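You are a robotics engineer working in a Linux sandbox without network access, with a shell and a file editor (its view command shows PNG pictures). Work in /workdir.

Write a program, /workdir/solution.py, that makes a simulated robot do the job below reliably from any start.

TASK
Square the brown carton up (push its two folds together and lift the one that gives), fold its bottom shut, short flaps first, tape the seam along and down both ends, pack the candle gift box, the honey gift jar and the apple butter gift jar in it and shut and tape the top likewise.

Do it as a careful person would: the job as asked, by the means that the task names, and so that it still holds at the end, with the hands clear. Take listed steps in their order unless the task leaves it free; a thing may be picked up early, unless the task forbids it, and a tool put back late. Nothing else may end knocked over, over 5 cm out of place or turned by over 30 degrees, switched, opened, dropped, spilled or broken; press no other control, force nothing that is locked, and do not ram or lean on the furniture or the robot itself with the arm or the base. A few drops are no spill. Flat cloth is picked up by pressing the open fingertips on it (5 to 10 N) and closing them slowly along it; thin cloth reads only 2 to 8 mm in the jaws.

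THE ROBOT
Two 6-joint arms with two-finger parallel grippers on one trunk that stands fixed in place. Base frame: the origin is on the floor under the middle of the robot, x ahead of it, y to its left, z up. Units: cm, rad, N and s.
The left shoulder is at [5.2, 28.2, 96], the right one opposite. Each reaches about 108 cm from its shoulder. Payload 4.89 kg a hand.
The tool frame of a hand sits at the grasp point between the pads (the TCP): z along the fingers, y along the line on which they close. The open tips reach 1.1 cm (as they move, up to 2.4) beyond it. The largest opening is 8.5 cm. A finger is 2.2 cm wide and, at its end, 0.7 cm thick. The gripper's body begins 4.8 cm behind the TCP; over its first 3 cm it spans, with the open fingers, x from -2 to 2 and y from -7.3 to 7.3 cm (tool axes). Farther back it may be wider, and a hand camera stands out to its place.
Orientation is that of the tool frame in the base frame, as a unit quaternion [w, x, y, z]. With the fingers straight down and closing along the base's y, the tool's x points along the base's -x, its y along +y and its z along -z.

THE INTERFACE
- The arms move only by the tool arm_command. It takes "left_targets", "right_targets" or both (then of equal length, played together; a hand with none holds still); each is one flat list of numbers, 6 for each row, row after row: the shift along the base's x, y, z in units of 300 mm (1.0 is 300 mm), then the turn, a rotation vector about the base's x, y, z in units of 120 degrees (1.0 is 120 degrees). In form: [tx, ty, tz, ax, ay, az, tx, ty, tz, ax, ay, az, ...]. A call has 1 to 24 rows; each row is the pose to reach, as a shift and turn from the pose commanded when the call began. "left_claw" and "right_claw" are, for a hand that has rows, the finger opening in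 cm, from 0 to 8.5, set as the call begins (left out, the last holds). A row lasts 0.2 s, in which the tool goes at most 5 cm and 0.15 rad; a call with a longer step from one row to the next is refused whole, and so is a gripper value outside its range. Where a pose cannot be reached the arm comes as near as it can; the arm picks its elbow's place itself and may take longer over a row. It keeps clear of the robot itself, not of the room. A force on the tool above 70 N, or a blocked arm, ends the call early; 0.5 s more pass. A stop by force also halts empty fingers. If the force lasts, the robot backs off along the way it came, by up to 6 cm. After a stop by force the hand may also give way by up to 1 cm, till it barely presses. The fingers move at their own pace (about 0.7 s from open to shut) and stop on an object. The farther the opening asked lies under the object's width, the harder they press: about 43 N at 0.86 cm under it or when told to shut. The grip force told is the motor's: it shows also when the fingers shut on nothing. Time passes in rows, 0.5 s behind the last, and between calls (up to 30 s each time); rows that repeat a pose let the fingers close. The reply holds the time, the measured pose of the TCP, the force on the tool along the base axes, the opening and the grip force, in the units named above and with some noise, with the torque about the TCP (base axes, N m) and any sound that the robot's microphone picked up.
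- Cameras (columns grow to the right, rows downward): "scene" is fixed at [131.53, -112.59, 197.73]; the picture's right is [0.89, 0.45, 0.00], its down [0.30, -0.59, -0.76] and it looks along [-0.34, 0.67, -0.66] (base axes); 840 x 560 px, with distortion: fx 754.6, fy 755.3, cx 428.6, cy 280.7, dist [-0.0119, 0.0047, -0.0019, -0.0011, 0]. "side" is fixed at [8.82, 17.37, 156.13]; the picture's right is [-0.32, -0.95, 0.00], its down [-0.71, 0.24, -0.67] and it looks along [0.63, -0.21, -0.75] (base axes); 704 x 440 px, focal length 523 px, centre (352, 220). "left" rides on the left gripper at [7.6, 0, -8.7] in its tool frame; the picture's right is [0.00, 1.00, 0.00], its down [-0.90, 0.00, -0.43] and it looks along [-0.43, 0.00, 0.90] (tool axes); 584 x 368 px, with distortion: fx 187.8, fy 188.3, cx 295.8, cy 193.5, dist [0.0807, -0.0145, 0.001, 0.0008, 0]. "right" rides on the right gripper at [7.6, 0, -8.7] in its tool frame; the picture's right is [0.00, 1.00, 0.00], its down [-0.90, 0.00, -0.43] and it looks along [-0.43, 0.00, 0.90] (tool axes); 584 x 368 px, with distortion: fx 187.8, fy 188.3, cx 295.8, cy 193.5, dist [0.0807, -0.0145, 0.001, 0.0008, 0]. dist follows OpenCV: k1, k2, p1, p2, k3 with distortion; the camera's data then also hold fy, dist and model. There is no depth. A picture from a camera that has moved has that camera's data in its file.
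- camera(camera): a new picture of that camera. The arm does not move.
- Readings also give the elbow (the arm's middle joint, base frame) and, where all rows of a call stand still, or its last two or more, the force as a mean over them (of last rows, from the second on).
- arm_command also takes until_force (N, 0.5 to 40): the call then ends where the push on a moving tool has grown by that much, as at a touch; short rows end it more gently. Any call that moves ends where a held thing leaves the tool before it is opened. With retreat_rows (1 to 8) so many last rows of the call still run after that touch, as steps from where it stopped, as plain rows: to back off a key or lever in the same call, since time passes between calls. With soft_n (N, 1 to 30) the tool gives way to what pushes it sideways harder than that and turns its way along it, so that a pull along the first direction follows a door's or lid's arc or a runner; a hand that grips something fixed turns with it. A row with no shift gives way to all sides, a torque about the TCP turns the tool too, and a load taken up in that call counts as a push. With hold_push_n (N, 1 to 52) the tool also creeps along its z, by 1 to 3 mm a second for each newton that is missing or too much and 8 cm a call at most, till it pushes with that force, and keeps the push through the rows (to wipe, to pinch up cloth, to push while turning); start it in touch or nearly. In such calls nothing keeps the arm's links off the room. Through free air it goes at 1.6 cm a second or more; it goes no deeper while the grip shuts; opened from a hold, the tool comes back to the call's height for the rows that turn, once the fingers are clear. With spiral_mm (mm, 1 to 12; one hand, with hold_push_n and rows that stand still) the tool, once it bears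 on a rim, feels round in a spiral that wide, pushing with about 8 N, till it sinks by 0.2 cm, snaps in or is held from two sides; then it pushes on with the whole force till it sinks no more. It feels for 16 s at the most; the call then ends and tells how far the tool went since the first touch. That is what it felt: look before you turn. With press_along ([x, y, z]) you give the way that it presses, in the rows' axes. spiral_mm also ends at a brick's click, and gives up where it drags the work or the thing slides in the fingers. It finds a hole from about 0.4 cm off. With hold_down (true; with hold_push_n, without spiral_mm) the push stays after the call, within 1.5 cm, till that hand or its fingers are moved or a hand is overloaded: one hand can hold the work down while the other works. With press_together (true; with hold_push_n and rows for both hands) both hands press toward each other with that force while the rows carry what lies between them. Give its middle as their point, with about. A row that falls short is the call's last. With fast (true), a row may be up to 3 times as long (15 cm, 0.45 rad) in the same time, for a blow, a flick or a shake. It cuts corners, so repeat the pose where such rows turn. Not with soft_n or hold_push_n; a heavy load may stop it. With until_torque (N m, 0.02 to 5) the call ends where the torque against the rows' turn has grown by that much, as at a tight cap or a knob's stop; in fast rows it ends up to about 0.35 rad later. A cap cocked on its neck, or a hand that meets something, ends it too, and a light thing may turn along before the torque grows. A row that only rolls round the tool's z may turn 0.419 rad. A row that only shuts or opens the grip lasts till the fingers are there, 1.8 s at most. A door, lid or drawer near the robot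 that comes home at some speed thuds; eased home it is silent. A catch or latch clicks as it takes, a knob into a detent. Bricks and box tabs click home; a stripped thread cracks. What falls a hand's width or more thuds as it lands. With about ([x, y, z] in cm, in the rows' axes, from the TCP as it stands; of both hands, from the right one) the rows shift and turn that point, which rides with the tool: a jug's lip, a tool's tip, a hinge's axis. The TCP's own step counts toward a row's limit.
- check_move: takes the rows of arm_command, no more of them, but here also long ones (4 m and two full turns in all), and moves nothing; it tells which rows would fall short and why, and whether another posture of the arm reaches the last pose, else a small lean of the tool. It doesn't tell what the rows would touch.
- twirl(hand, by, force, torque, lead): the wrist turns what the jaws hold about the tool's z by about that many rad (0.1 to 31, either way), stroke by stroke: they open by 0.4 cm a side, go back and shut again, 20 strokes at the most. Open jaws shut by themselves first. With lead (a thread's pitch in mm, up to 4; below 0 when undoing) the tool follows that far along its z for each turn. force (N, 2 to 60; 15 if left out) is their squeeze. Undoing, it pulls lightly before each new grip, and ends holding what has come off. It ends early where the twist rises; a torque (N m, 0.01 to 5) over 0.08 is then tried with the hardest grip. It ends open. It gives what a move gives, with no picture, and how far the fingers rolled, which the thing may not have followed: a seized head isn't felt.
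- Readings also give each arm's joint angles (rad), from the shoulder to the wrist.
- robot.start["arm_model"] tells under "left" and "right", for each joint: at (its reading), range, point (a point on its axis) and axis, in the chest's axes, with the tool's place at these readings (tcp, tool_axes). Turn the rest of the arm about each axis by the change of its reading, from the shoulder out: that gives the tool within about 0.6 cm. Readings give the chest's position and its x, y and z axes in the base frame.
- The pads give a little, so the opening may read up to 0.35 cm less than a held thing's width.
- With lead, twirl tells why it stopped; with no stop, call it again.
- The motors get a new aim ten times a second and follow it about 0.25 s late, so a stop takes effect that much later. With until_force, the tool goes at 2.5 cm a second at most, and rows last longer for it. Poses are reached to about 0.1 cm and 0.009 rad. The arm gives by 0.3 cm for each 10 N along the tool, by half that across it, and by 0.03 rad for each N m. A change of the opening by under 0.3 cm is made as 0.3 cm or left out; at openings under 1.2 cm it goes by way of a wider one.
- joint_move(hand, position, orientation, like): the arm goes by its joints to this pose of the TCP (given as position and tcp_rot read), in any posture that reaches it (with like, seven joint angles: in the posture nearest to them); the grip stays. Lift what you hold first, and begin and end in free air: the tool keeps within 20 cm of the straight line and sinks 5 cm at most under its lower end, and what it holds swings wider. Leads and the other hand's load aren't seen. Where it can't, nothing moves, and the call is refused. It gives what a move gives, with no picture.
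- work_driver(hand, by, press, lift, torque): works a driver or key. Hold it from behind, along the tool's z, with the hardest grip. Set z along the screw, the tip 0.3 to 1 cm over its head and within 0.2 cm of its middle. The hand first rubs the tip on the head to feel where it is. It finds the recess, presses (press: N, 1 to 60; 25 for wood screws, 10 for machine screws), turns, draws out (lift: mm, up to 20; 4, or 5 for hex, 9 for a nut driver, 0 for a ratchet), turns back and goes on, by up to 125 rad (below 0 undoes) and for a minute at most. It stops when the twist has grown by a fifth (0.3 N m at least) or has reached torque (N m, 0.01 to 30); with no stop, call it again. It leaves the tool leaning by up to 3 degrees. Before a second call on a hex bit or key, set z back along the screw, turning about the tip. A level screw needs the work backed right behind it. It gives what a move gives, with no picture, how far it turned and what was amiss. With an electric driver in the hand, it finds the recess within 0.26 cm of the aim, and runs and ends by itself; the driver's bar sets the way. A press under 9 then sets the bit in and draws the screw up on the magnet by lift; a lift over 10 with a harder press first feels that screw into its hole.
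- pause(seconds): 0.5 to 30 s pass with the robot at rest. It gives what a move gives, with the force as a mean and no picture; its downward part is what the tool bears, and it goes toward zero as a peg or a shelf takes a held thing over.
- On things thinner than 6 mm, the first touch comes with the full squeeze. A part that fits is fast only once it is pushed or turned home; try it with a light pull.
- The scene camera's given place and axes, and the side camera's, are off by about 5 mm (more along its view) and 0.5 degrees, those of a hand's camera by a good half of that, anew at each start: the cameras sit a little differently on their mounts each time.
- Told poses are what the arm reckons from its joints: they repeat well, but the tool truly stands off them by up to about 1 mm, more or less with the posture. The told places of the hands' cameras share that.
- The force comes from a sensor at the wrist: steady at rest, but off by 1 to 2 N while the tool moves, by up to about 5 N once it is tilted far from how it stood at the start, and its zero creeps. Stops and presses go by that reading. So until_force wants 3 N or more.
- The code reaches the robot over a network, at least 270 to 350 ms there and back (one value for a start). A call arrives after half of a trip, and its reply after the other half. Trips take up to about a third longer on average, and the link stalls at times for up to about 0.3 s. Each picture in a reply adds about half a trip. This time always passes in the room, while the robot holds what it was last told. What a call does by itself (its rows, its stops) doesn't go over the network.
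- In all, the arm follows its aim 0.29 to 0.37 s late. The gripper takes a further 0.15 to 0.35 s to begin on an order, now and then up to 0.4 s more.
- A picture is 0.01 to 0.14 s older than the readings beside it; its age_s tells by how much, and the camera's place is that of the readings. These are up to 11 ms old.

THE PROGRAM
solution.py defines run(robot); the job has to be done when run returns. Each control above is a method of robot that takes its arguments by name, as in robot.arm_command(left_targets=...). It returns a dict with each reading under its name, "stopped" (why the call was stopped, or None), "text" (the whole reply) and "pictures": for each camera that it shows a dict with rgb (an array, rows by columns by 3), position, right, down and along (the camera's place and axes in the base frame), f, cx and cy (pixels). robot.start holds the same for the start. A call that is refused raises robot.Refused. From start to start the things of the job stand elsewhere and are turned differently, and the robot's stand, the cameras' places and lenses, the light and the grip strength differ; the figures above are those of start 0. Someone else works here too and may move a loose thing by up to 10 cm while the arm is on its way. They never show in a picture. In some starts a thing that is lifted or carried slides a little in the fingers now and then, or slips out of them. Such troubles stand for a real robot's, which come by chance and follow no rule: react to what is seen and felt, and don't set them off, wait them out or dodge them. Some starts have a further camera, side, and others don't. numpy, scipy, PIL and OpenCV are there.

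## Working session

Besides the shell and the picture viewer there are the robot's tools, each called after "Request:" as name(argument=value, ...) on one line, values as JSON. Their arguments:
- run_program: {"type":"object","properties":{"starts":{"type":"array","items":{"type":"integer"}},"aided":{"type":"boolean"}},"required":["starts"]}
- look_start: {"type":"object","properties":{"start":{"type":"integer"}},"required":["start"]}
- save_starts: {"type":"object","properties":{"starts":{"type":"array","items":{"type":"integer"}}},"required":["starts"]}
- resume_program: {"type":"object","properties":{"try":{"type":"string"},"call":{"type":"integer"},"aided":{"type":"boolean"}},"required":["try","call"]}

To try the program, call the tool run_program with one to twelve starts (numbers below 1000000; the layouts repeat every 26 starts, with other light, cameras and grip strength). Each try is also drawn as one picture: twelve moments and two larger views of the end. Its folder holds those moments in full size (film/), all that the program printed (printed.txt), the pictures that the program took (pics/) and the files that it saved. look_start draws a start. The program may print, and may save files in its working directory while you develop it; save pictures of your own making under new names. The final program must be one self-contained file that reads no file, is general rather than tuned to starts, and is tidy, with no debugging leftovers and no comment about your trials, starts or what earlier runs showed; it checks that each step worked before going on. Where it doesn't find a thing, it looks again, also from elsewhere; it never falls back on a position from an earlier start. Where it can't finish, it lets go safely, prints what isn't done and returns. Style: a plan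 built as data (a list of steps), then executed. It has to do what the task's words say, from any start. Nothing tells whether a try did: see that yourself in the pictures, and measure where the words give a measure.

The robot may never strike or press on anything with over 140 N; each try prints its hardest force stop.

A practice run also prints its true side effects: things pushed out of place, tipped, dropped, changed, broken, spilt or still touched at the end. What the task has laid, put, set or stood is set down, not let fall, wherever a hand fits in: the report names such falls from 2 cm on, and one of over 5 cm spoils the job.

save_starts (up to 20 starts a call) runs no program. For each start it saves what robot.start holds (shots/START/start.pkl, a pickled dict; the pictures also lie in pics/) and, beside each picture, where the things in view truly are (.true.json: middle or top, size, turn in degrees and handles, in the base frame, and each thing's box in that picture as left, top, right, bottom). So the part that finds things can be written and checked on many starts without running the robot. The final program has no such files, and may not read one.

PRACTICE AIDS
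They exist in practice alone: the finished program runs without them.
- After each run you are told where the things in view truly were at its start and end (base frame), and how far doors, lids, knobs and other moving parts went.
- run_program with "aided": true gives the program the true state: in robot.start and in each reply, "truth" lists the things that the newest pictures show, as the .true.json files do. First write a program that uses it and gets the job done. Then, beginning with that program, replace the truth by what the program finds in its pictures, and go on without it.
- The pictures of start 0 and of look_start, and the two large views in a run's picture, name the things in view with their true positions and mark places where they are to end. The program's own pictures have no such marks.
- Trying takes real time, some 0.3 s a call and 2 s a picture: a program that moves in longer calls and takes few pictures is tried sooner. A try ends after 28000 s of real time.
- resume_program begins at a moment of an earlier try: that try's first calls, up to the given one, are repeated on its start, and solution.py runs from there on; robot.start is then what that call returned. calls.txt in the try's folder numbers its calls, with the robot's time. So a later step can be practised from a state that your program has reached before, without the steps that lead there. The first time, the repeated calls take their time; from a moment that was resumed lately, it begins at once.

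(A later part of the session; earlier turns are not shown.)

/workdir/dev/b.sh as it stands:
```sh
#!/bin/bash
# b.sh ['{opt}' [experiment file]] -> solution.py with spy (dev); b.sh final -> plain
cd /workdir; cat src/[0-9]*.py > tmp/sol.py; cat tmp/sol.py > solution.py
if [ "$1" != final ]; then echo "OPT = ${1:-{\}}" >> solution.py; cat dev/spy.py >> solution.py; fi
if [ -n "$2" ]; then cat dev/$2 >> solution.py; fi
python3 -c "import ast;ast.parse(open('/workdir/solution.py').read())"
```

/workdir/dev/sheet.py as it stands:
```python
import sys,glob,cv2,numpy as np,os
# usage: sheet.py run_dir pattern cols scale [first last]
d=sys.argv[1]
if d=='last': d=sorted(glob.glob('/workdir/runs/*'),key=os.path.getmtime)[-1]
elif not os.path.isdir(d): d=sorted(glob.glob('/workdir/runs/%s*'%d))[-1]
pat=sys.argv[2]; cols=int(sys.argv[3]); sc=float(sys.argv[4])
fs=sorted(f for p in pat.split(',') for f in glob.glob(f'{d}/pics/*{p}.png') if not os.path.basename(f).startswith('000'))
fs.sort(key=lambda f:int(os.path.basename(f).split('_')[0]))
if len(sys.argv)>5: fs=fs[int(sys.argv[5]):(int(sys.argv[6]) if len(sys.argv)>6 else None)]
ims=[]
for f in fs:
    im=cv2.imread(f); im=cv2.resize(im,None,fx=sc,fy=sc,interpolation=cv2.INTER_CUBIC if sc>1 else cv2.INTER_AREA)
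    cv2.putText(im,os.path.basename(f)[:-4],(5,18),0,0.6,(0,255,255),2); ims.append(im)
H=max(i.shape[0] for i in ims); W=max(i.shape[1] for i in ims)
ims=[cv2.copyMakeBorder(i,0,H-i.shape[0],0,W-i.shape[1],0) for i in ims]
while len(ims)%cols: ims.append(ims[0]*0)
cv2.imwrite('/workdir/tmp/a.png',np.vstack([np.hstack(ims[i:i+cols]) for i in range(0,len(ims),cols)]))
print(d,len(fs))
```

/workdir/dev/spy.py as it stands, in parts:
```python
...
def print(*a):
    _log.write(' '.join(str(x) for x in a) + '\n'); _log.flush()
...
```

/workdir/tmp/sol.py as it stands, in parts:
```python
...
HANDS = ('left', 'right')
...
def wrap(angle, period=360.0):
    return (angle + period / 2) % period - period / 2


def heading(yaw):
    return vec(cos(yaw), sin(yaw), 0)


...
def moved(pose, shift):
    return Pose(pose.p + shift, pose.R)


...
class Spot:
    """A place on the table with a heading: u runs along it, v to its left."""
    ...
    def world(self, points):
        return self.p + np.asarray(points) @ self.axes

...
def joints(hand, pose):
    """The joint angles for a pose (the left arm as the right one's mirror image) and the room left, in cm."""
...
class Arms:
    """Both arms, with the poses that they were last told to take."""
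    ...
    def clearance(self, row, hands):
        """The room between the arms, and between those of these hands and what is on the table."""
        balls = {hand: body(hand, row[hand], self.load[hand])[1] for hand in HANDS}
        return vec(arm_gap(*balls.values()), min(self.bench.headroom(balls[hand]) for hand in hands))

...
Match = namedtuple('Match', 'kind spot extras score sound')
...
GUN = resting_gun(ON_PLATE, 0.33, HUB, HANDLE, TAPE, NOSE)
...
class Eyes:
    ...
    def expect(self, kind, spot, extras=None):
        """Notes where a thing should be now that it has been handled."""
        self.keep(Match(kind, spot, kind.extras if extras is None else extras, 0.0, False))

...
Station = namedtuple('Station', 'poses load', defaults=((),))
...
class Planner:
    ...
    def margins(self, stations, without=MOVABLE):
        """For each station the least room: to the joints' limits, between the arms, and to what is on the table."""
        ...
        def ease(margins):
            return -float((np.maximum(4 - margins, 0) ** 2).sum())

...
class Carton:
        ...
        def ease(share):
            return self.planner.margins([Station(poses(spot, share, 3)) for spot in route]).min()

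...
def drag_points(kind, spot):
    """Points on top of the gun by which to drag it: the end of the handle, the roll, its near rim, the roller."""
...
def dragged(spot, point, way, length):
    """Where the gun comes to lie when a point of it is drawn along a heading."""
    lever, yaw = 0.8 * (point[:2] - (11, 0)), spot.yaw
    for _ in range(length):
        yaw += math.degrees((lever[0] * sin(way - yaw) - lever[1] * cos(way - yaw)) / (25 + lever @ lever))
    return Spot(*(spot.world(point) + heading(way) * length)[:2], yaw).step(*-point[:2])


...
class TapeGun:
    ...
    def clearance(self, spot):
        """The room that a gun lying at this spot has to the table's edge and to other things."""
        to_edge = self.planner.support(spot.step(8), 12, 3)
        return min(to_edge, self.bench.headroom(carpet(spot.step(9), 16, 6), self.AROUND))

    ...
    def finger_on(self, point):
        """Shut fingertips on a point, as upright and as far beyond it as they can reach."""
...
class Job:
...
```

Request:
run_program(starts=[135])

```text
start 135: the program ran to its end; ended at 1225 s after 445 calls; force stops 0; side effects: none; picture: runs/093_start135/film.png
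truly, at the start (base frame, cm): brown carton middle [74.1, -10.1, 74.2], turned -44.0 degrees; candle gift box middle [66.8, 16.4, 75.6], turned -161.0 degrees; brown carton inside top [70.6, -13.6, 81.8], turned -44.0 degrees; honey gift jar middle [70.0, 31.6, 77.0], turned 102.0 degrees; apple butter gift jar middle [50.4, 12.0, 77.0], turned -52.0 degrees; brown carton left bottom flap middle [65.3, -14.1, 74.8], turned to 0.0 degrees (shut 90.0, open 0.0); brown carton front bottom flap middle [67.5, -16.8, 74.2], turned to 0.0 degrees (shut 90.0, open 0.0); brown carton left wall middle [71.6, -7.6, 74.8], turned to 2.0 degrees (shut 90.0, open 0.0); brown carton back bottom flap middle [78.2, -27.3, 75.1], turned to 0.0 degrees (shut 90.0, open 0.0); brown carton right bottom flap middle [81.0, -29.5, 74.4], turned to -0.0 degrees (shut 90.0, open 0.0); brown carton back wall middle [84.8, -20.6, 75.1], turned to 178.0 degrees (shut 90.0, open 0.0); brown carton left top flap middle [77.8, -1.2, 74.8], turned to 0.0 degrees (shut 90.0, open 0.0); brown carton front top flap middle [80.6, -3.4, 74.2], turned to 0.0 degrees (shut 90.0, open 0.0); brown carton right wall middle [87.3, -23.0, 74.4], turned to 2.0 degrees (shut 90.0, open 0.0)
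truly, at the end (base frame, cm): brown carton middle [73.3, 0.7, 79.7], turned -46.0 degrees; candle gift box middle [69.7, -6.6, 76.2], turned 48.0 degrees; honey gift jar middle [70.5, 32.0, 77.0], turned 103.0 degrees; apple butter gift jar middle [42.3, 17.9, 77.0], turned -51.0 degrees; brown carton front top flap middle [75.2, 2.6, 88.1], turned to -43.4 degrees (shut 90.0, open 0.0); brown carton left top flap middle [60.1, 3.3, 88.7], turned to -0.0 degrees (shut 90.0, open 0.0); brown carton left wall middle [60.1, 3.3, 79.7], turned to 88.9 degrees (shut 90.0, open 0.0); brown carton left bottom flap middle [62.8, 0.6, 74.6], turned to 89.9 degrees (shut 90.0, open 0.0); leaflet middle [105.5, 25.5, 87.3], turned -40.0 degrees; brown carton back top flap middle [60.6, -12.0, 88.1], turned to -43.3 degrees (shut 90.0, open 0.0); brown carton front bottom flap middle [70.6, -1.9, 74.2], turned to 90.2 degrees (shut 90.0, open 0.0); brown carton right top flap middle [75.7, -12.7, 88.7], turned to -0.0 degrees (shut 90.0, open 0.0); brown carton back bottom flap middle [65.2, -7.5, 74.2], turned to 90.2 degrees (shut 90.0, open 0.0); brown carton back wall middle [62.5, -10.2, 79.7], turned to 91.1 degrees (shut 90.0, open 0.0); brown carton right bottom flap middle [73.0, -10.0, 74.6], turned to 89.9 degrees (shut 90.0, open 0.0)
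truly, parts that move: brown carton left bottom flap turns from 90 (shut) to 0 (open) degrees: 0 at the start, 0 to 146.5 on the way, 89.9 at the end; brown carton front bottom flap turns from 90 (shut) to 0 (open) degrees: 0 at the start, 0 to 90.4 on the way, 90.2 at the end; brown carton left wall turns from 90 (shut) to 0 (open) degrees: 2 at the start, 2 to 133.9 on the way, 88.9 at the end; brown carton back bottom flap turns from 90 (shut) to 0 (open) degrees: 0 at the start, 0 to 90.4 on the way, 90.2 at the end; brown carton right bottom flap turns from 90 (shut) to 0 (open) degrees: -0 at the start, -0 to 154.7 on the way, 89.9 at the end; brown carton back wall turns from 90 (shut) to 0 (open) degrees: 178 at the start, 46.1 to 178 on the way, 91.1 at the end; brown carton left top flap turns from 90 (shut) to 0 (open) degrees: 0 at the start, 0 to 0 on the way, -0 at the end; brown carton front top flap turns from 90 (shut) to 0 (open) degrees: 0 at the start, -79.1 to 1.1 on the way, -43.4 at the end
```

```bash
cd /workdir; dev/b.sh final; grep -n "" runs/093_start135/log.txt | sed -n '/tape the bottom/,$p' | cut -c1-210
```

```text
28:== tape the bottom call 111 t 329
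29:   see 114 botup 66.5 -4.5 -46 [76, 72, 59, 52] s789.25  [-999, -999, -999, -999]
30:   see 118 gun 109.5 -33.8 31  s311.34 
31:   do 119 drag
32:   see 131 gun 102.2 -34.2 24  s303.47 
33:   see 133 gun 101.8 -34.6 24  s123.81 
34:   see 141 botup 66.7 -4.6 -46 [76, 58, 60, 55] s405.72  [-999, -999, -999, -999]
35:   see 220 botup 66.5 -4.5 -46 [60, 72, 90, 90] s811.43  [-999, -999, -999, -999]
36:== lay the carton on its side call 220 t 599
37:   see 223 botup 66.6 -4.4 -46 [77, 70, 90, 90] s832.34  [-999, -999, -999, -999]
38:   see 233 lying 67.2 -5.1 -46  s580.15 
39:== stand it on its bottom call 233 t 632
40:   see 236 lying 67.2 -5.0 -46  s591.25 
41:   see 246 upright 67.3 -5.0 -47 [44, 8, 0, 0] s891.19  [-999, -999, -999, -999]
42:== spread the long top flaps call 246 t 664
43:   see 249 upright 67.2 -4.9 -47 [44, 6, 0, 0] s904.01  [-999, -999, -999, -999]
44:== pack the candle gift box call 254 t 690
45:   see 257 upright 67.1 -5.1 -49 [16, 10, -44, -40] s975.66  [-999, -999, -999, -999]
46:   see 261 candle 52.0 32.1 0  s53.84 
47:   !! 269 set_down.travel ['SLIP z 24 34', 'heard: thud']
48:pack the candle gift box: the candle gift box has slipped from the left hand
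49:   see 273 upright 67.1 -5.1 -49 [-32, 10, -44, -40] s984.11  [-999, -999, -999, -999]
50:   in carton 275 None
51:   see 281 candle 62.8 27.8 22  s82.90 
52:   seek 281 candle gift box True
53:   see 287 candle 63.1 27.5 17  s104.12 
54:   seek 287 candle gift box True
55:   see 290 candle 63.2 27.7 20  s31.46 
56:   in carton 307 [-0.1 -1.   0. ]
57:== pack the honey gift jar call 307 t 822
58:   see 310 upright 68.1 -7.2 -57 [-24, -8, -44, -40] s942.80  [-999, -999, -999, -999]
59:   see 319 upright 67.5 -4.6 -46 [-30, 11, -44, -38] s1001.88  [-999, -999, -999, -999]
60:   see 323 honey  69.7 31.8 0  s24.57 
61:pack the honey gift jar: the honey gift jar did not come to stand
62:   see 345 upright 67.4 -4.5 -46 [-32, 11, -44, -40] s997.42  [-999, -999, -999, -999]
63:   see 349 honey  69.9 32.1 0  s24.27 
64:pack the honey gift jar: the honey gift jar did not come to stand
65:   see 371 upright 67.5 -4.5 -46 [-32, 12, -44, -40] s997.55  [-999, -999, -999, -999]
66:   see 375 honey  69.9 32.1 0  s24.43 
67:pack the honey gift jar: the honey gift jar did not come to stand
68:   see 397 upright 67.4 -4.5 -46 [-32, 10, -44, -40] s1001.45  [-999, -999, -999, -999]
69:   see 401 honey  69.9 32.1 0  s24.24 
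70:pack the honey gift jar: the honey gift jar did not come to stand
71:   see 423 upright 67.4 -4.5 -46 [-30, 13, -44, -40] s999.31  [-999, -999, -999, -999]
72:   see 427 honey  69.9 32.1 0  s24.28 
73:pack the honey gift jar: the honey gift jar did not come to stand
74:Not done: pack the honey gift jar; pack the apple butter gift jar; fold the short top flaps; fold the long top flaps; tape the top; leave the tape gun in order; take the hands away
```

View /workdir/runs/093_start135/film.png

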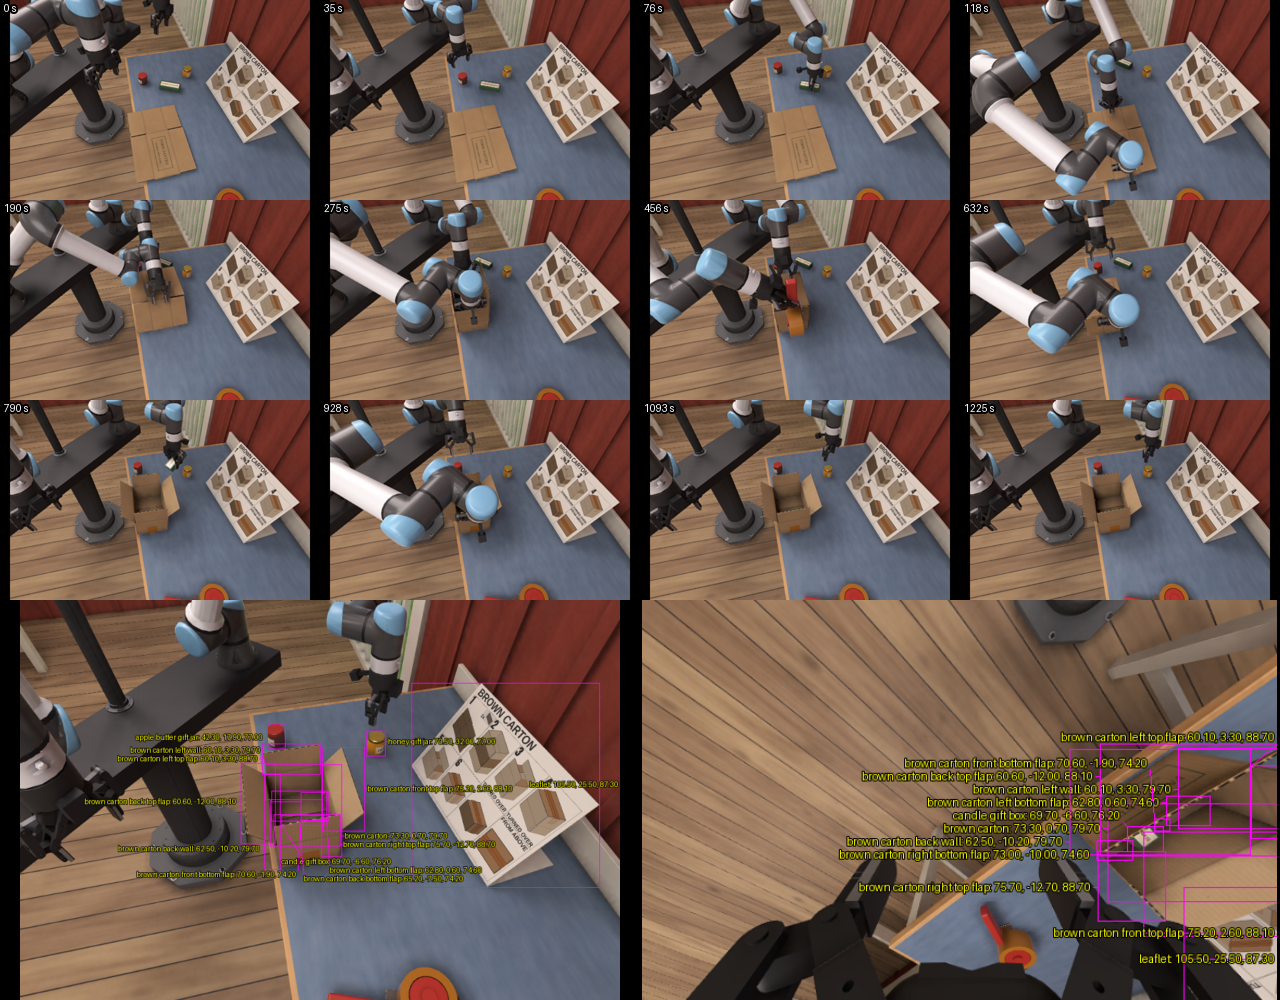

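```bash
cd /workdir; awk '$1>=262 && $1<=342' runs/093_start135/forces.txt | sed 's/ r \[.*g[0-9]* / /' | cut -c1-150; ls runs/093_start135/pics | grep png | awk -F_ '$1>=300 && $1<=420' | tr '\n' ' '; cat tmp/sheet.py
```

```text
262 708 pick_upright.pick l [-35.8  16.5  10.2] F[0 0 2] w8.5 g0 
263 711 pick.approach l [-35.9  16.4   6.2] F[0 0 2] w8.5 g0 
265 714 pick.approach l [-35.9  16.4   3.2] F[0 0 2] w8.5 g0 
267 717 pick.grip l [-35.9  16.4   3.2] F[0 1 2] w4.8 g14 
268 719 pick_upright.pick l [-35.9  16.4   6.2] F[0 0 0] w4.8 g14 
269 725 set_down.travel l [-26.   16.7  24. ] F[-1  0  2] w4.4 g0 left the tool;heard: thud
270 727 let_go.back_off l [-26.   16.7  32. ] F[0 0 2] w4.4 g0 
271 733 look_from.travel l [-19.3   0.6  25.3] F[-1 -1  3] w8.5 g0 
274 739 look_from.travel l [ 5.   1.  25.2] F[-1 -1  2] w8.5 g0 
276 745 look_from.travel l [-33.   10.4  41.2] F[1 0 2] w8.5 g0 
278 748 look_from.travel l [-23.5  18.9  33.3] F[-1  0  2] w8.5 g0 
282 753 look_from.travel l [-31.9  14.5  21.3] F[0 0 2] w8.5 g0 
284 757 look_from.travel l [-22.7  23.4  13.3] F[-1  0  2] w8.5 g0 
286 764 look_from.travel l [-27.4  17.7  13.2] F[0 0 2] w8.5 g0 
288 770 pick.travel l [-27.4  17.7  13.2] F[0 0 1] w8.5 g0 
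289 772 look_from.travel l [-27.1  17.9  13.2] F[0 0 2] w8.5 g0 
291 774 pick_upright.pick l [-27.1  18.   10.2] F[0 0 2] w8.5 g0 
292 776 pick.approach l [-27.   18.    6.2] F[0 0 2] w8.5 g0 
294 779 pick.approach l [-27.1  18.    3.2] F[0 0 2] w8.5 g0 
296 783 pick.grip l [-27.1  17.9   3.2] F[-1 -2  5] w4.8 g18 
297 784 pick_upright.pick l [-27.1  18.    6.2] F[0 0 0] w4.8 g18 
298 790 set_down.travel l [-18.2  16.5  16.7] F[-1  0  0] w4.8 g17 
299 796 set_down.travel l [-5.6 10.7 21. ] F[-1  0  1] w4.8 g18 
300 802 set_down.travel l [ 5.   1.  25.2] F[-1 -1  1] w4.8 g17 
301 803 set_down.travel l [ 5.   1.  25.2] F[-1 -1  1] w4.8 g17 
302 809 set_down.lower l [ 5.1  1.1 13.3] F[-1 -1  1] w4.8 g17 
303 814 set_down.lower l [5.1 1.1 4. ] F[-1 -1  1] w4.8 g16 stopped in row 21 (left hand): the force on the tool changed
304 816 lower.release l [5.  1.1 4.1] F[-1 -1  2] w5.7 g0 
305 820 set_down.lower l [ 4.9  1.  25.3] F[-1 -1  2] w5.7 g0 
306 822 look_from.travel l [ 4.9  1.  25.3] F[-1 -1  2] w8.5 g0 
308 828 look_from.travel l [-19.3   0.6  25.3] F[-1 -2  3] w8.5 g0 
311 833 carry.travel l [-16.3   2.5  15.8] F[-2 -1  3] w6.0 g0 
312 838 carry.approach l [-13.9   2.    7.9] F[-2 -2  3] w6.0 g0 
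313 840 settle.carry l [-10.9   1.4   7.9] F[-11   0   4] w6.0 g1 
314 843 settle.carry l [-13.2  -0.    7.8] F[-11  -1   4] w6.1 g2 
315 844 settle.carry l [-13.7   0.1   7.9] F[-1 -2  3] w6.0 g0 
316 848 settle.carry l [-18.8   0.2  17.8] F[-2 -2  3] w6.0 g0 
317 851 look_from.travel l [-19.    0.   25.3] F[-2 -2  3] w8.5 g0 
320 858 pick.travel l [-19.    0.   25.3] F[-2 -2  3] w8.5 g0 
321 860 pick.travel l [-19.   -0.   25.3] F[-2 -2  3] w8.5 g0 
322 863 look_from.travel l [-24.4  27.2  15.3] F[0 0 2] w8.5 g0 
324 865 pick_upright.pick l [-24.5  27.3  12.3] F[0 0 2] w8.5 g0 
325 868 pick.approach l [-24.5  27.3   8.3] F[0 0 2] w8.5 g0 
327 871 pick.approach l [-24.4  27.3   5.3] F[0 0 2] w8.5 g0 
329 874 pick.grip l [-24.4  27.3   5.3] F[-1  0  2] w5.3 g17 
330 876 pick_upright.pick l [-24.5  27.3   8.2] F[ 0  0 -2] w5.3 g18 
331 881 set_down.travel l [-19.1  24.   30.3] F[ 0  0 -1] w5.3 g18 
332 887 set_down.travel l [-0.9  3.4 29.9] F[ 0  1 -1] w5.3 g17 
333 889 set_down.travel l [-0.8  3.4 26.4] F[ 0  0 -1] w5.3 g18 
334 895 set_down.lower l [-0.9  3.4 14.5] F[-1  0 -1] w5.3 g18 
335 899 set_down.lower l [-0.9  3.4  9. ] F[0 0 0] w5.3 g18 stopped in row 13 (left hand): the force on the tool changed
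336 902 let_go.back_off l [-0.9  3.4 21. ] F[ 0  0 -2] w5.3 g17 
337 907 set_down.travel l [-18.2  23.7  22.2] F[ 0  0 -1] w5.3 g17 
338 912 set_down.travel l [-24.5  27.6   8.2] F[ 0  1 -1] w5.3 g17 
339 914 set_down.lower l [-24.4  27.7   5.7] F[ 0  0 -1] w5.2 g17 stopped in row 8 (left hand): the force on the tool changed 
340 916 lower.release l [-24.4  27.7   5.7] F[0 0 2] w6.2 g0 
341 918 set_down.lower l [-24.5  27.7  14.3] F[0 1 1] w6.2 g0 
342 924 look_from.travel l [-24.6  27.7  14.3] F[0 0 1] w8.5 g0 
300_right.png 305_left.png 308_left.png 310_left.png 316_left.png 317_right.png 320_left.png 322_left.png 324_left.png 325_scene.png 326_side.png 328_left.png 330_left.png 332_left.png 335_left.png 338_left.png 340_left.png 353_left.png 355_left.png 356_right.png 365_left.png 366_right.png 370_left.png 373_left.png 375_left.png 393_left.png 394_right.png 398_left.png 401_left.png 403_left.png 420_left.png import sys,glob,cv2,numpy as np
d='/workdir/runs/'+sys.argv[1]+'/pics/'; ims=[]
for n in sys.argv[2:]:
    f=glob.glob(d+'%03d_*.png'%int(n))[0]; im=cv2.resize(cv2.imread(f),(380,240),interpolation=cv2.INTER_AREA)
    cv2.putText(im,n,(2,14),0,.5,(0,255,255),1); ims.append(im)
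while len(ims)%4: ims.append(ims[0]*0)
cv2.imwrite('/workdir/tmp/a.png',np.vstack([np.hstack(ims[i:i+4]) for i in range(0,len(ims),4)]))
```

```bash
cd /workdir; python3 tmp/sheet.py 093_start135 328 330 332 335 338 340 353 355 356 365 366 393; sed -n '/def settle/,/def turn/p' src/7_carton.py; sed -n '/def carry/,/^    def [a-z_]*(self/p' src/7_carton.py | head -50
```

```text
    def settle(self, kind):
        """Finds the standing carton, and takes it back to the work spot if it has come far from there."""
        match = self.look(kind)
        if not match.spot.near(self.planner.work, 3, 8):
            height = HALF_TUBE if kind is BOTTOM_UP else 6.3
            self.carry(match.spot, self.planner.work, (height, height), False, 0.6 if kind is BOTTOM_UP else 0.0)
            self.eyes.expect(kind, self.planner.work, match.extras)
            match = self.look(kind)
        return match

    def bend(self, poses, angles, seconds, guarded=()):
        """Takes a pair of flaps through angles and holds them at the last. Both hands must feel their flap there."""
        rest = {hand: self.arms.force(hand) for hand in HANDS}
        if guarded and self.arms.move(*map(poses, guarded), step=0.5, until=20):
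            self.arms.move(poses(guarded[0]), step=1.0)
            raise Jammed('the flaps catch on something')
        self.arms.move(*map(poses, angles), step=0.7)
        self.arms.wait(seconds)
        if min(norm(self.arms.force(hand) - rest[hand]) for hand in HANDS) < 1.3:
            raise Trouble('a hand has missed its flap')

    def fold_short_flaps(self, kind, hinge):
        """Bends both short flaps far past level and holds them there, so that they stay down."""
        match = self.settle(kind)
        poses = partial(short_flap_poses, match.spot, hinge)
        self.come_down(poses(0, 3), both(3))
        self.bend(poses, range(151, 158, 3), 15, guarded=range(0, 150, 5))
        self.arms.move(*map(poses, range(150, 59, -10)), lifted(poses(60), 10), step=1.2)
        self.eyes.expect(kind, match.spot, (90, 90, *match.extras[2:]))

    def fold_long_flaps(self, kind, hinge, start):
        """Folds both long flaps down from an angle and holds them, so that one hand can shut them later."""
        spot = self.settle(kind).spot
        poses = partial(long_flap_poses, spot, hinge)
        self.come_down(poses(start, 2.0), both(6), 5)
        try:
            self.bend(poses, range(65, 101, 5), 20, guarded=range(start, 61, 5))
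        except Jammed:
            self.rise(10)
            self.fold_short_flaps(kind, hinge)
            raise
        self.arms.move(*map(poses, range(95, 19, -5)), lifted(poses(20, 3), 6), step=1.0)
        self.eyes.expect(kind, spot, (90, 90, 52, 52))

    def spread_flaps(self):
        """Bends the long top flaps outward, to make room for a hand."""
        spot = self.settle(UPRIGHT).spot
        poses = partial(spread_poses, spot)
        self.come_down(poses(0, 1.5), both(3))
        self.bend(poses, range(0, 81, 5), 2)
        self.arms.move(*map(poses, range(75, 19, -5)), lifted(poses(20), 8), step=1.5)
        self.eyes.expect(UPRIGHT, spot, (0, 0, -44, -44))


    def carry(self, start, goal, heights, turning, lift=1.5):
        """Squeezes the carton between the hands and sets it on another spot, with or without a quarter turn there."""
        def poses(spot, share, gap, raised=0.0):
            angle = 90 * share * turning
            return clamp_poses(spot, heights[0] * cos(angle) + heights[1] * sin(angle) + raised, share, gap)

        def ease(share):
            return self.planner.margins([Station(poses(spot, share, 3)) for spot in route]).min()

        arms, route = self.arms, [start.toward(goal, share) for share in np.linspace(0, 1, 6)]
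        first = 0 if turning else max((0.5, 0.25, 0.75, 0, 1), key=lambda share: min(ease(share), 3))
        if ease(first) < -1.5:
            raise Trouble('the arms cannot get round the carton')
        arms.travel(lifted(poses(start, first, 5.5), 8), CLAMP_CLAWS)
        arms.approach(poses(start, first, 3.0))
        rest = {hand: arms.force(hand) for hand in HANDS}
        arms.move(poses(start, first, -0.35), step=0.4)
        raised = 0.0
        try:
            if min((arms.force(hand) - rest[hand]) @ out for hand, out in at_ends(start)) < 3:
                raise Trouble('the carton is not between the hands')
            raised = lift
            arms.move(*(poses(spot, first, -0.35, lift) for spot in route),
                      *(poses(goal, share, -0.35, lift) for share in np.linspace(0, 1, 13) if turning), step=1.5)
        finally:
            held = lifted(arms.aim, -raised)
            apart = unit((held['right'].p - held['left'].p) * vec(1, 1, 0))
            opened = [{'left': moved(held['left'], -apart * gap), 'right': moved(held['right'], apart * gap)}
                      for gap in (0.85, 3.4, 5.9)]
            arms.move(held, opened[0], step=0.4)
            arms.move(opened[1], lifted(opened[2], 10), step=1.5)

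    def turn(self, before, after, heights):
```

View /workdir/tmp/a.png

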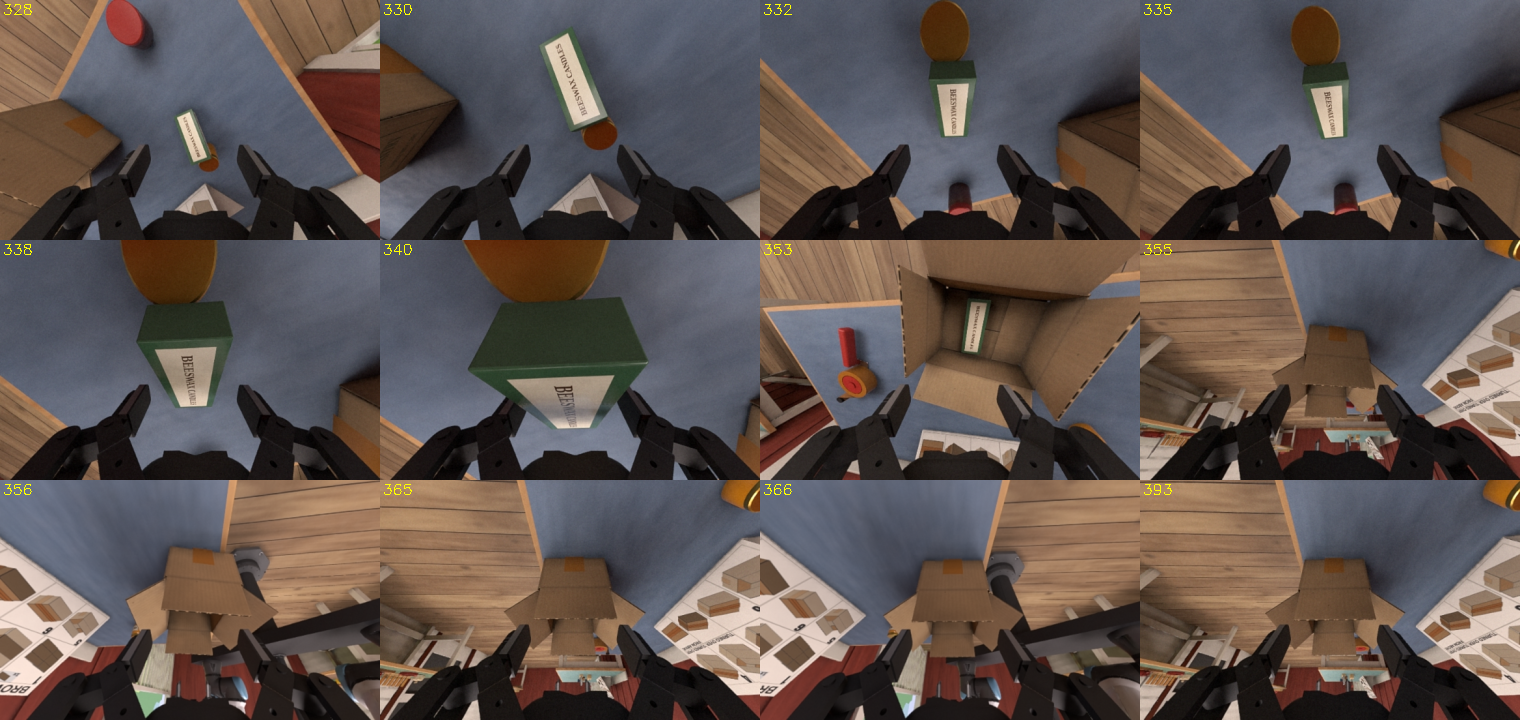

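```bash
cd /workdir; python3 - <<'E'
import glob,re,numpy as np,collections
D=collections.defaultdict(list)
for f in sorted(glob.glob('runs/0[6-9]*/log.txt')):
    cur=None
    for l in open(f):
        if l.startswith('== '): cur=l[3:].split(' call')[0]
        m=re.match(r'\s+in carton \d+ \[(.*)\]',l)
        if m: D[cur].append((*map(float,m[1].split()),f[5:18]))
for k,v in D.items():
    a=np.array([x[:2] for x in v]); print(k,len(v),'mean',a.mean(0).round(2),'sd',a.std(0).round(2),'min',a.min(0),'max',a.max(0))
    print('   ',[x for x in v if np.abs(np.array(x[:2])-a.mean(0)).max()>0.8])
E
cat >> dev/spy.py <<'E'
_free = Arms.free_route
def free(s, goals):
    first = s.clearance({h: joints(h, s.aim[h])[0] for h in HANDS}, goals)
    if first[1] < -0.3: print('   tight start', CLOCK[1], '.'.join([f.name for f in traceback.extract_stack()][-4:-1]), first.round(1))
    return _free(s, goals)
Arms.free_route = free
_play = Arms.play
def play(s, paths, *a, **k):
    try: return _play(s, paths, *a, **k)
    except Trouble as t:
        if 'out of reach' in str(t):
            print('   text', [l for l in s.reply['text'].split('\n') if 'reach' in l or 'joint ' in l])
            for h, p in paths.items():
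                for q in p[::max(1, len(p) // 5)] + p[-1:]: print('     ', h, q.p.round(1), joints(h, q)[0].round(2), round(joints(h, q)[1], 1))
        raise
Arms.play = play
E
dev/b.sh "{'resume':('093_start135',186),'state':111,'dropped':True,'until':'lay the carton on its side'}"
```

```text
pack the candle gift box 49 mean [0.74 0.1 ] sd [0.24 0.19] min [-0.1 -1. ] max [1.3 0.3]
    [(-0.1, -1.0, 0.0, '093_start135/')]
pack the honey gift jar 47 mean [0.08 0.22] sd [0.22 0.1 ] min [-0.4 -0. ] max [0.6 0.4]
    []
pack the apple butter gift jar 47 mean [-0.05 -0.28] sd [0.25 0.13] min [-0.8 -0.6] max [0.4 0.1]
    []
pack 1 mean [0. 0.] sd [0. 0.] min [ 0. -0.] max [ 0. -0.]
    []
```

Request:
resume_program(try="092_start135", call=186)

```text
start 135: the program ran to its end; ended at 672 s after 62 calls; force stops 0; side effects: none; picture: runs/094_start135/film.png
truly, at the start (base frame, cm): brown carton middle [74.1, -10.1, 74.2], turned -44.0 degrees; candle gift box middle [66.8, 16.4, 75.6], turned -161.0 degrees; brown carton inside top [70.6, -13.6, 81.8], turned -44.0 degrees; honey gift jar middle [70.0, 31.6, 77.0], turned 102.0 degrees; apple butter gift jar middle [50.4, 12.0, 77.0], turned -52.0 degrees; brown carton left bottom flap middle [65.3, -14.1, 74.8], turned to 0.0 degrees (shut 90.0, open 0.0); brown carton front bottom flap middle [67.5, -16.8, 74.2], turned to 0.0 degrees (shut 90.0, open 0.0); brown carton left wall middle [71.6, -7.6, 74.8], turned to 2.0 degrees (shut 90.0, open 0.0); brown carton back bottom flap middle [78.2, -27.3, 75.1], turned to 0.0 degrees (shut 90.0, open 0.0); brown carton right bottom flap middle [81.0, -29.5, 74.4], turned to -0.0 degrees (shut 90.0, open 0.0); brown carton back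 wall middle [84.8, -20.6, 75.1], turned to 178.0 degrees (shut 90.0, open 0.0); brown carton left top flap middle [77.8, -1.2, 74.8], turned to 0.0 degrees (shut 90.0, open 0.0); brown carton front top flap middle [80.6, -3.4, 74.2], turned to 0.0 degrees (shut 90.0, open 0.0); brown carton right wall middle [87.3, -23.0, 74.4], turned to 2.0 degrees (shut 90.0, open 0.0)
truly, at the end (base frame, cm): brown carton middle [61.5, -9.7, 87.1], turned -46.0 degrees; candle gift box middle [52.4, 32.0, 75.6], turned -180.0 degrees; brown carton inside top [67.0, -4.4, 92.1], turned -46.0 degrees; honey gift jar middle [70.0, 31.6, 77.0], turned 102.0 degrees; apple butter gift jar middle [42.2, 17.9, 77.0], turned -52.0 degrees; brown carton right bottom flap middle [72.2, -9.7, 92.0], turned to 94.6 degrees (shut 90.0, open 0.0); brown carton right wall middle [74.9, -12.5, 87.1], turned to 89.1 degrees (shut 90.0, open 0.0); red tape gun middle [105.5, -10.5, 76.9], turned 122.0 degrees; brown carton back bottom flap middle [70.5, -1.3, 95.0], turned to 53.3 degrees (shut 90.0, open 0.0); brown carton back wall middle [72.7, 0.8, 87.1], turned to 90.9 degrees (shut 90.0, open 0.0); brown carton front bottom flap middle [63.7, -7.6, 95.0], turned to 53.3 degrees (shut 90.0, open 0.0); brown carton right top flap middle [74.8, -12.4, 78.2], turned to 0.7 degrees (shut 90.0, open 0.0); brown carton back top flap middle [72.6, 0.8, 77.8], turned to 0.2 degrees (shut 90.0, open 0.0); brown carton left bottom flap middle [61.9, 0.8, 92.5], turned to 87.8 degrees (shut 90.0, open 0.0); brown carton left wall middle [59.3, 3.6, 87.1], turned to 89.1 degrees (shut 90.0, open 0.0); leaflet middle [105.5, 25.5, 87.3], turned -40.0 degrees
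truly, parts that move: brown carton left bottom flap turns from 90 (shut) to 0 (open) degrees: 0 at the start, 0 to 144.7 on the way, 87.8 at the end; brown carton front bottom flap turns from 90 (shut) to 0 (open) degrees: 0 at the start, 0 to 90.3 on the way, 53.3 at the end; brown carton left wall turns from 90 (shut) to 0 (open) degrees: 2 at the start, 2 to 134 on the way, 89.1 at the end; brown carton back bottom flap turns from 90 (shut) to 0 (open) degrees: 0 at the start, 0 to 90.3 on the way, 53.3 at the end; brown carton right bottom flap turns from 90 (shut) to 0 (open) degrees: -0 at the start, -0 to 155.7 on the way, 94.6 at the end; brown carton back wall turns from 90 (shut) to 0 (open) degrees: 178 at the start, 46 to 178 on the way, 90.9 at the end; brown carton left top flap turns from 90 (shut) to 0 (open) degrees: 0 at the start, 0 to 0 on the way, -0 at the end; brown carton front top flap turns from 90 (shut) to 0 (open) degrees: 0 at the start, 0 to 1.9 on the way, 1.4 at the end
```

```bash
cd /workdir; dev/b.sh final; cut -c1-230 runs/094_start135/log.txt | head -90
```

```text
== tape the bottom call 186 t 514
   see 188 botup 66.9 -4.5 -46 [10, 76, 58, 53] s421.61  [-999, -999, -999, -999]
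   see 192 gun 115.7 -24.5 129  s221.62 
   seek 192 tape gun True
   see 195 botup 66.6 -4.3 -46 [37, 74, 58, 52] s838.96  [-999, -999, -999, -999]
   see 199 gun 115.8 -24.5 129  s206.20 
   do 200 drag
   !! 206 make_ready.drag ['right hand out of reach, approached as far as the arm can: row 18 (row 18: joint 6 at its end (1 is at the sho']
   text ['left_joint angles: [-0.278, -0.033, 0.0, 1.765, 1.726, 1.569, -0.274]', 'right_joint angles: [0.215, 1.372, 0.0, 0.279, 2.002, 1.55, 3.061]', 'right hand out of reach, approached as far as the arm can: row 18 (row 18: jo
      right [101.6 -16.2  81.6] [0.11 1.35 0.34 2.03 1.52 2.99] 1.2
      right [101.  -13.9  81.6] [0.14 1.35 0.34 2.03 1.53 3.02] 0.8
      right [100.4 -11.6  81.6] [0.17 1.36 0.32 2.02 1.54 3.04] 0.2
      right [99.7 -9.3 81.6] [0.19 1.37 0.3  2.01 1.54 3.07] -0.4
      right [99.1 -7.1 81.6] [0.22 1.39 0.26 1.99 1.55 3.09] -1.0
      right [98.5 -4.8 81.6] [0.25 1.42 0.19 1.96 1.56 3.12] -1.6
      right [98.4 -4.2 81.6] [0.25 1.43 0.17 1.95 1.56 3.12] -1.8
tape the bottom: a pose was out of reach
   see 211 botup 66.5 -4.4 -46 [-8, 74, 60, 52] s796.69  [-999, -999, -999, -999]
   see 215 gun 112.0 -17.0 121  s238.20 
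   see 219 gun 112.1 -17.0 122  s221.34 
   do 220 drag
tape the bottom: the tape gun is out of reach
   see 224 botup 66.6 -4.3 -46 [4, 76, 57, 52] s844.24  [-999, -999, -999, -999]
   see 228 gun 112.1 -17.0 121  s220.49 
   do 229 drag
tape the bottom: the tape gun is out of reach
   see 233 botup 66.5 -4.4 -46 [6, 74, 58, 52] s845.36  [-999, -999, -999, -999]
   see 237 gun 112.1 -17.0 121  s219.32 
   do 238 drag
tape the bottom: the tape gun is out of reach
   see 242 botup 66.5 -4.4 -46 [4, 74, 58, 52] s845.13  [-999, -999, -999, -999]
   see 246 gun 112.0 -17.0 122  s221.92 
   do 247 drag
tape the bottom: the tape gun is out of reach
Not done: tape the bottom; lay the carton on its side; stand it on its bottom; spread the long top flaps; pack the candle gift box; pack the honey gift jar; pack the apple butter gift jar; fold the short top flaps; fold the long t
```

```bash
cd /workdir/tmp; ls ../runs/094_start135/*.pkl; cat > st.py <<'E'
from sol import *
import sol,pickle,glob,time,sys
class R:
    def __init__(s,d): s.start=d
def load(f):
    j=Job(R(pickle.load(open('/workdir/shots/0/start.pkl','rb'))))
    ks=[k for k in vars(sol).values() if isinstance(k,Kind)]
    d=pickle.load(open(f,'rb')); P=lambda t:t and Spot(*t)
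    j.bench.__dict__.update(d['bench'])
    for n,(k,s,e) in d['known'].items(): j.eyes.known[n]=Match(ks[k],P(s),e,0,False)
    j.planner.square,j.planner.work,j.planner.busy=P(d['plan'][0]),P(d['plan'][1]),d['plan'][2]
    j.gun.home=P(d['home']); return j
def S(s): return '(%.0f %.0f %.0f)'%(*s.p[:2],wrap(s.yaw))
E
cat > t42.py <<'E'
from st import *
j=load('../runs/094_start135/state_186.pkl'); g=j.gun
def finger_room(pose): return g.planner.margins([Station({'right': pose})], g.AROUND)[0]
for spot in (Spot(115.8,-24.5,129),Spot(112.1,-17,121)):
    kind=GUN; j.eyes.expect(GUN,spot); print(S(spot),'ease',g.ease(kind,spot),'clear',g.clearance(spot))
    ch=[]
    for rank,point in enumerate(drag_points(kind,spot)):
        finger=g.finger_on(spot.world(point)); print(' point',spot.world(point).round(1),'room %.1f'%finger_room(finger),joints('right',finger)[0].round(2))
        if finger_room(finger)<=0.1: continue
        roll=joints('right',finger)[0][5]
        for way,length in itertools.product(range(0,360,15),(4,8,13,19)):
            after,shift=dragged(spot,point,way,length),heading(way)*length
            if abs(joints('right',moved(finger,shift))[0][5]-roll)>math.pi: continue
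            parts=(min(g.clearance(after)-3,0),min(finger_room(moved(finger,shift))-0.5,0),min(g.clearance(dragged(spot,point,way,length//2))-min(g.clearance(spot),0),0))
            e=g.ease(kind,after); ch.append((min(e,4)+3*sum(parts)-0.05*length-0.3*rank,rank,way,length,S(after),round(e,1),np.round(parts,1)))
    for c in sorted(ch,key=lambda c:-c[0])[:8]: print('  %.1f'%c[0],*c[1:])
E
python3 t42.py
```

```text
../runs/094_start135/state_186.pkl
(116 -24 129) ease -30.13153263576011 clear 10.5
 point [118.9 -28.4  78.6] room -4.0 [-0.04  1.72  0.    2.79  1.4   3.05]
 point [105.6 -16.5  79.3] room 1.4 [ 0.14  1.39  0.37  2.36  1.67 -2.99]
 point [101.1 -17.   79.3] room 1.7 [ 0.14  1.31  0.44  2.14  1.64 -2.98]
 point [103.8  -4.2  79.8] room -1.5 [0.21 1.41 0.39 2.51 1.45 3.  ]
  -3.8 2 120 19 (93 -17 72) 8.0 [ 0.  -2.1  0. ]
  -3.8 2 135 19 (93 -19 85) 6.5 [ 0.  -2.1  0. ]
  -5.2 2 105 19 (95 -15 61) 8.0 [-0.5 -2.1  0. ]
  -5.6 2 105 13 (100 -21 73) 2.1 [ 0.  -2.2  0. ]
  -6.5 2 120 13 (99 -22 82) 1.2 [ 0.  -2.2  0. ]
  -8.5 2 90 13 (101 -21 66) 1.9 [ 0. -3.  0.]
  -9.3 2 135 13 (99 -23 91) -1.5 [ 0.  -2.2  0. ]
  -12.1 2 90 8 (107 -24 86) -7.8 [ 0.  -1.1  0. ]
(112 -17 121) ease -24.41423780962654 clear 4.5
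 point [114.7 -21.3  78.6] room -0.9 [0.02 1.73 0.   2.8  1.4  3.05]
 point [103.1  -7.6  79.3] room 0.5 [0.19 1.37 0.42 2.39 1.47 2.99]
 point [98.7 -8.5 79.3] room -1.6 [ 0.23  1.32  0.41  2.13  1.64 -2.98]
 point [103.    4.8  79.8] room -16.9 [0.26 1.53 0.35 2.89 1.31 2.98]
  -18.2 1 150 19 (91 -10 96) 3.9 [ 0.  -6.9  0. ]
  -24.8 1 150 13 (97 -13 100) -3.1 [ 0.  -6.9  0. ]
  -27.4 1 225 4 (111 -18 133) -26.9 [0. 0. 0.]
  -28.0 1 225 8 (109 -19 142) -27.3 [0. 0. 0.]
  -28.5 1 225 13 (106 -21 150) -26.0 [-0.5  0.   0. ]
  -28.5 1 165 13 (98 -15 110) -6.8 [ 0.  -6.9  0. ]
  -28.7 1 120 4 (107 -16 105) -14.7 [-0.5 -4.   0. ]
  -28.9 1 90 4 (109 -15 102) -14.9 [-2.5 -2.   0. ]
```

```bash
cd /workdir; cat src/4_bench.py; grep -n "best_drag\|finger_on" tmp/t*.py | cut -c1-140 | head
```

```text
# ---------------------------------------------------------------- the table and what stands on it

def disc(radius):
    return cv2.getStructuringElement(cv2.MORPH_ELLIPSE, (2 * round(radius) + 1,) * 2)


def depth_inside(mask):
    return cv2.distanceTransform(mask.astype(np.uint8), cv2.DIST_L2, 5)


class Bench:
    """A map of the table in cells of 1 cm, with the height of everything known to stand on it."""
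    CORNER = vec(-40, -160)
    CELLS = np.dstack([*np.meshgrid(np.arange(230), np.arange(290)), np.zeros((290, 230))]) + (*CORNER, TABLE)
    NEAR = np.linalg.norm(CELLS[..., :2], axis=2) < 140
    TALL = 28.0

    def __init__(self):
        self.top = self.plain = np.zeros(self.CELLS.shape[:2], bool)
        self.inset = self.bare = np.zeros(self.top.shape, np.float32)
        self.ground = np.zeros(self.top.shape, np.float32)
        self.things, self.roofs = {}, {}

    def read(self, layer, points):
        cells = np.clip(np.round(points[..., :2] - self.CORNER), 0, vec(*layer.shape[::-1]) - 1).astype(int)
        return layer[cells[..., 1], cells[..., 0]]

    def footprint(self, points):
        mask = np.zeros(self.top.shape, np.uint8)
        cv2.fillConvexPoly(mask, cv2.convexHull(np.round(points[:, :2] - self.CORNER).astype(np.int32)), 1)
        return mask.astype(bool)

    def find_top(self, views):
        """Takes the outline of the table from the large stretches of its colour."""
        def votes(colour):
            return sum(view.trust * view.sample(view.colours[colour], self.CELLS) for view in views)

        self.bare = votes('table')
        seen = (self.bare > np.maximum(0.25, 0.6 * (votes('card') + votes('red')))).astype(np.uint8)
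        _, labels, stats, _ = cv2.connectedComponentsWithStats(cv2.morphologyEx(seen, cv2.MORPH_OPEN, disc(3)))
        large = 1 + np.flatnonzero(stats[1:, cv2.CC_STAT_AREA] > 700)
        if not len(large):
            raise Trouble('the table is not in sight')
        self.top = self.footprint(self.CELLS[np.isin(labels, large)])
        self.inset = depth_inside(self.top) - depth_inside(~self.top)
        self.plain = self.inset > 1

    def slope_over(self, points):
        """The heights of an unknown thing that covers these points: it rises steeply from its edge before the robot."""
        corners = cv2.approxPolyDP(cv2.convexHull(points[:, :2].astype(np.float32)), 1.5, True)[:, 0]
        inward = (np.roll(corners, -1, axis=0) - corners) @ np.array([[0, 1], [-1, 0]])
        front = np.argmax(np.linalg.norm(inward, axis=1) * ((inward * corners).sum(axis=1) > 0))
        depth = (self.CELLS[..., :2] - corners[front]) @ unit(inward[front])
        return np.where(self.footprint(points), np.maximum(2 + 2 * depth, 2), -40)

    def find_obstacles(self):
        """Whatever hides the table and is none of the job's things counts as tall, and so does all behind the table."""
        hidden = (self.inset > 1) & (self.bare < 0.25)
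        for points in self.things.values():
            hidden &= depth_inside(~self.footprint(points)) > 4
        count, labels = cv2.connectedComponents(cv2.morphologyEx(hidden.astype(np.uint8), cv2.MORPH_OPEN, disc(2)))
        behind = np.any([self.read(self.top, self.CELLS * share) for share in np.linspace(0.3, 1, 36)], axis=0)
        behind = cv2.morphologyEx((behind & (self.inset <= 1)).astype(np.uint8), cv2.MORPH_OPEN, disc(3)) > 0
        slopes = [self.slope_over(self.CELLS[labels == label]) for label in range(1, count)]
        slopes.append(np.where(behind, 2 + 2 * depth_inside(behind), -40))
        self.ground = np.minimum(np.max(slopes, axis=0), self.TALL)
        self.plain = (self.inset > 1) & (depth_inside(labels == 0) > 1)
        self.roofs = {}

    def note(self, name, points):
        """Keeps where a thing is, by points that span it; with no points, forgets it."""
        self.things.pop(name, None)
        if points is not None:
            self.things[name] = points
        self.roofs = {}

    def heights(self, without=()):
        table = (self.inset > -3) & ('table' not in without)
        heights = np.where(table, np.maximum(self.ground, 0), self.ground).astype(np.float32)
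        for name, points in self.things.items():
            if name not in without:
                heights[self.footprint(points)] = points[:, 2].max() - TABLE
        return heights

    def headroom(self, balls, without=()):
        """The least room between these balls and anything under or beside them."""
        if without not in self.roofs:
            heights = self.heights(without)
            self.roofs[without] = np.array([cv2.dilate(heights, disc(radius)) for radius in range(0, 13, 2)])
        radii = np.arange(0, 13, 2)[:, None]
        roofs = np.array([self.read(roof, balls) for roof in self.roofs[without]])
        above = balls[:, 2] - TABLE - roofs
        distance = np.hypot(np.maximum(radii - 1, 0), np.maximum(above, 0)) + np.minimum(above, 0) * (radii == 0)
        return float((distance.min(axis=0) - balls[:, 3]).min())


tmp/t19.py:22:            try: s=G.best_drag(k,s)[2]
tmp/t42.py:8:        finger=g.finger_on(spot.world(point)); print(' point',spot.world(point).round(1),'room %.1f'%finger_room(finger),joints
```

```bash
cd /workdir/tmp; cat t19.py; ls ../runs/*/state_*.pkl | sed 's/.*runs.//; s/\/state.*//' | sort -u | tail -60 | tr '\n' ' '; grep -h "see [0-9]* gun" ../runs/0[5-9]*/log.txt | wc -l
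```

```text
from off import *
rng=np.random.default_rng(int(sys.argv[1]))
cases=[('056_start20',GUN_ON_ROLL,Spot(98.7,-48.4,95)),('056_start21',GUN_ON_ROLL,Spot(103.4,-42.9,125)),('055_start11',GUN,Spot(128.7,-29.7,142)),('055_start9',GUN_PLATE_UP,Spot(71.9,13.5,-150)),('055_start9',GUN,Spot(116.3,-42.2,68)),('056_start19',GUN,Spot(114.6,-35.5,76))]
if int(sys.argv[1]):
  cases=[]
  while len(cases)<14:
    r=rng.choice(['056_start20','056_start16','055_start13']); b,e,p=state(r); w=p.work
    s=w.step(rng.uniform(-35,55),rng.uniform(-10,15),rng.uniform(0,360)); k=GUNS[rng.integers(4)]
    e.expect(BOTTOM_UP,w,(90,90,90,90)); b.note(GUN.name,None)
    for g in GOODS:
        if p.in_the_way(g): b.note(g.name,None)
    if p.support(s.step(8),12,3)>1 and b.headroom(carpet(s.step(9),15,5),('table',))>0: cases.append((r,k,s))
N={id(k):n for k,n in zip(GUNS,('gun','plate','roll','roller'))}
for r,k,s in cases:
    b,e,p=state(r); e.expect(BOTTOM_UP,p.work,(90,90,90,90)); G=TapeGun(None,e,p); out=[]; t=time.time()
    for g in GOODS:
        if p.in_the_way(g) or 'start9' in r: b.note(g.name,None)
    for i in range(12):
        e.expect(k,s); ease=G.ease(k,s); out.append('%s(%.0f %.0f %.0f)e%.0f'%(N[id(k)],*p.work.local(s.p)[:2],wrap(s.yaw-p.work.yaw),ease))
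        if ease>1 and k is GUN: out.append('OK'); break
        if ease<=1:
            try: s=G.best_drag(k,s)[2]
            except Trouble as x: out.append(str(x)); break
        elif k is GUN_PLATE_UP: k=GUN
        else:
            side=1 if k is GUN_ON_ROLL else -1; s=s.step(0,-side*5,-23 if side>0 else 7); k=GUN
    print(r[-2:],' '.join(out),'%.0fs'%(time.time()-t))
062_start27 062_start28 062_start29 062_start30 062_start31 062_start32 062_start33 062_start34 062_start35 062_start36 062_start37 063_start30 063_start36 063_start38 063_start39 063_start40 063_start41 063_start42 063_start43 063_start44 063_start45 063_start46 063_start47 064_start44 065_start44 071_start30 071_start39 071_start41 071_start44 071_start48 071_start49 071_start50 071_start51 071_start56 071_start65 073_start51 074_start51 075_start51 075_start77 076_start52 076_start53 076_start54 076_start55 076_start57 076_start58 076_start59 076_start60 076_start61 076_start62 076_start63 076_start64 079_start1 079_start82 081_start82 088_start108 088_start113 088_start120 088_start97 093_start135 094_start135 612
```

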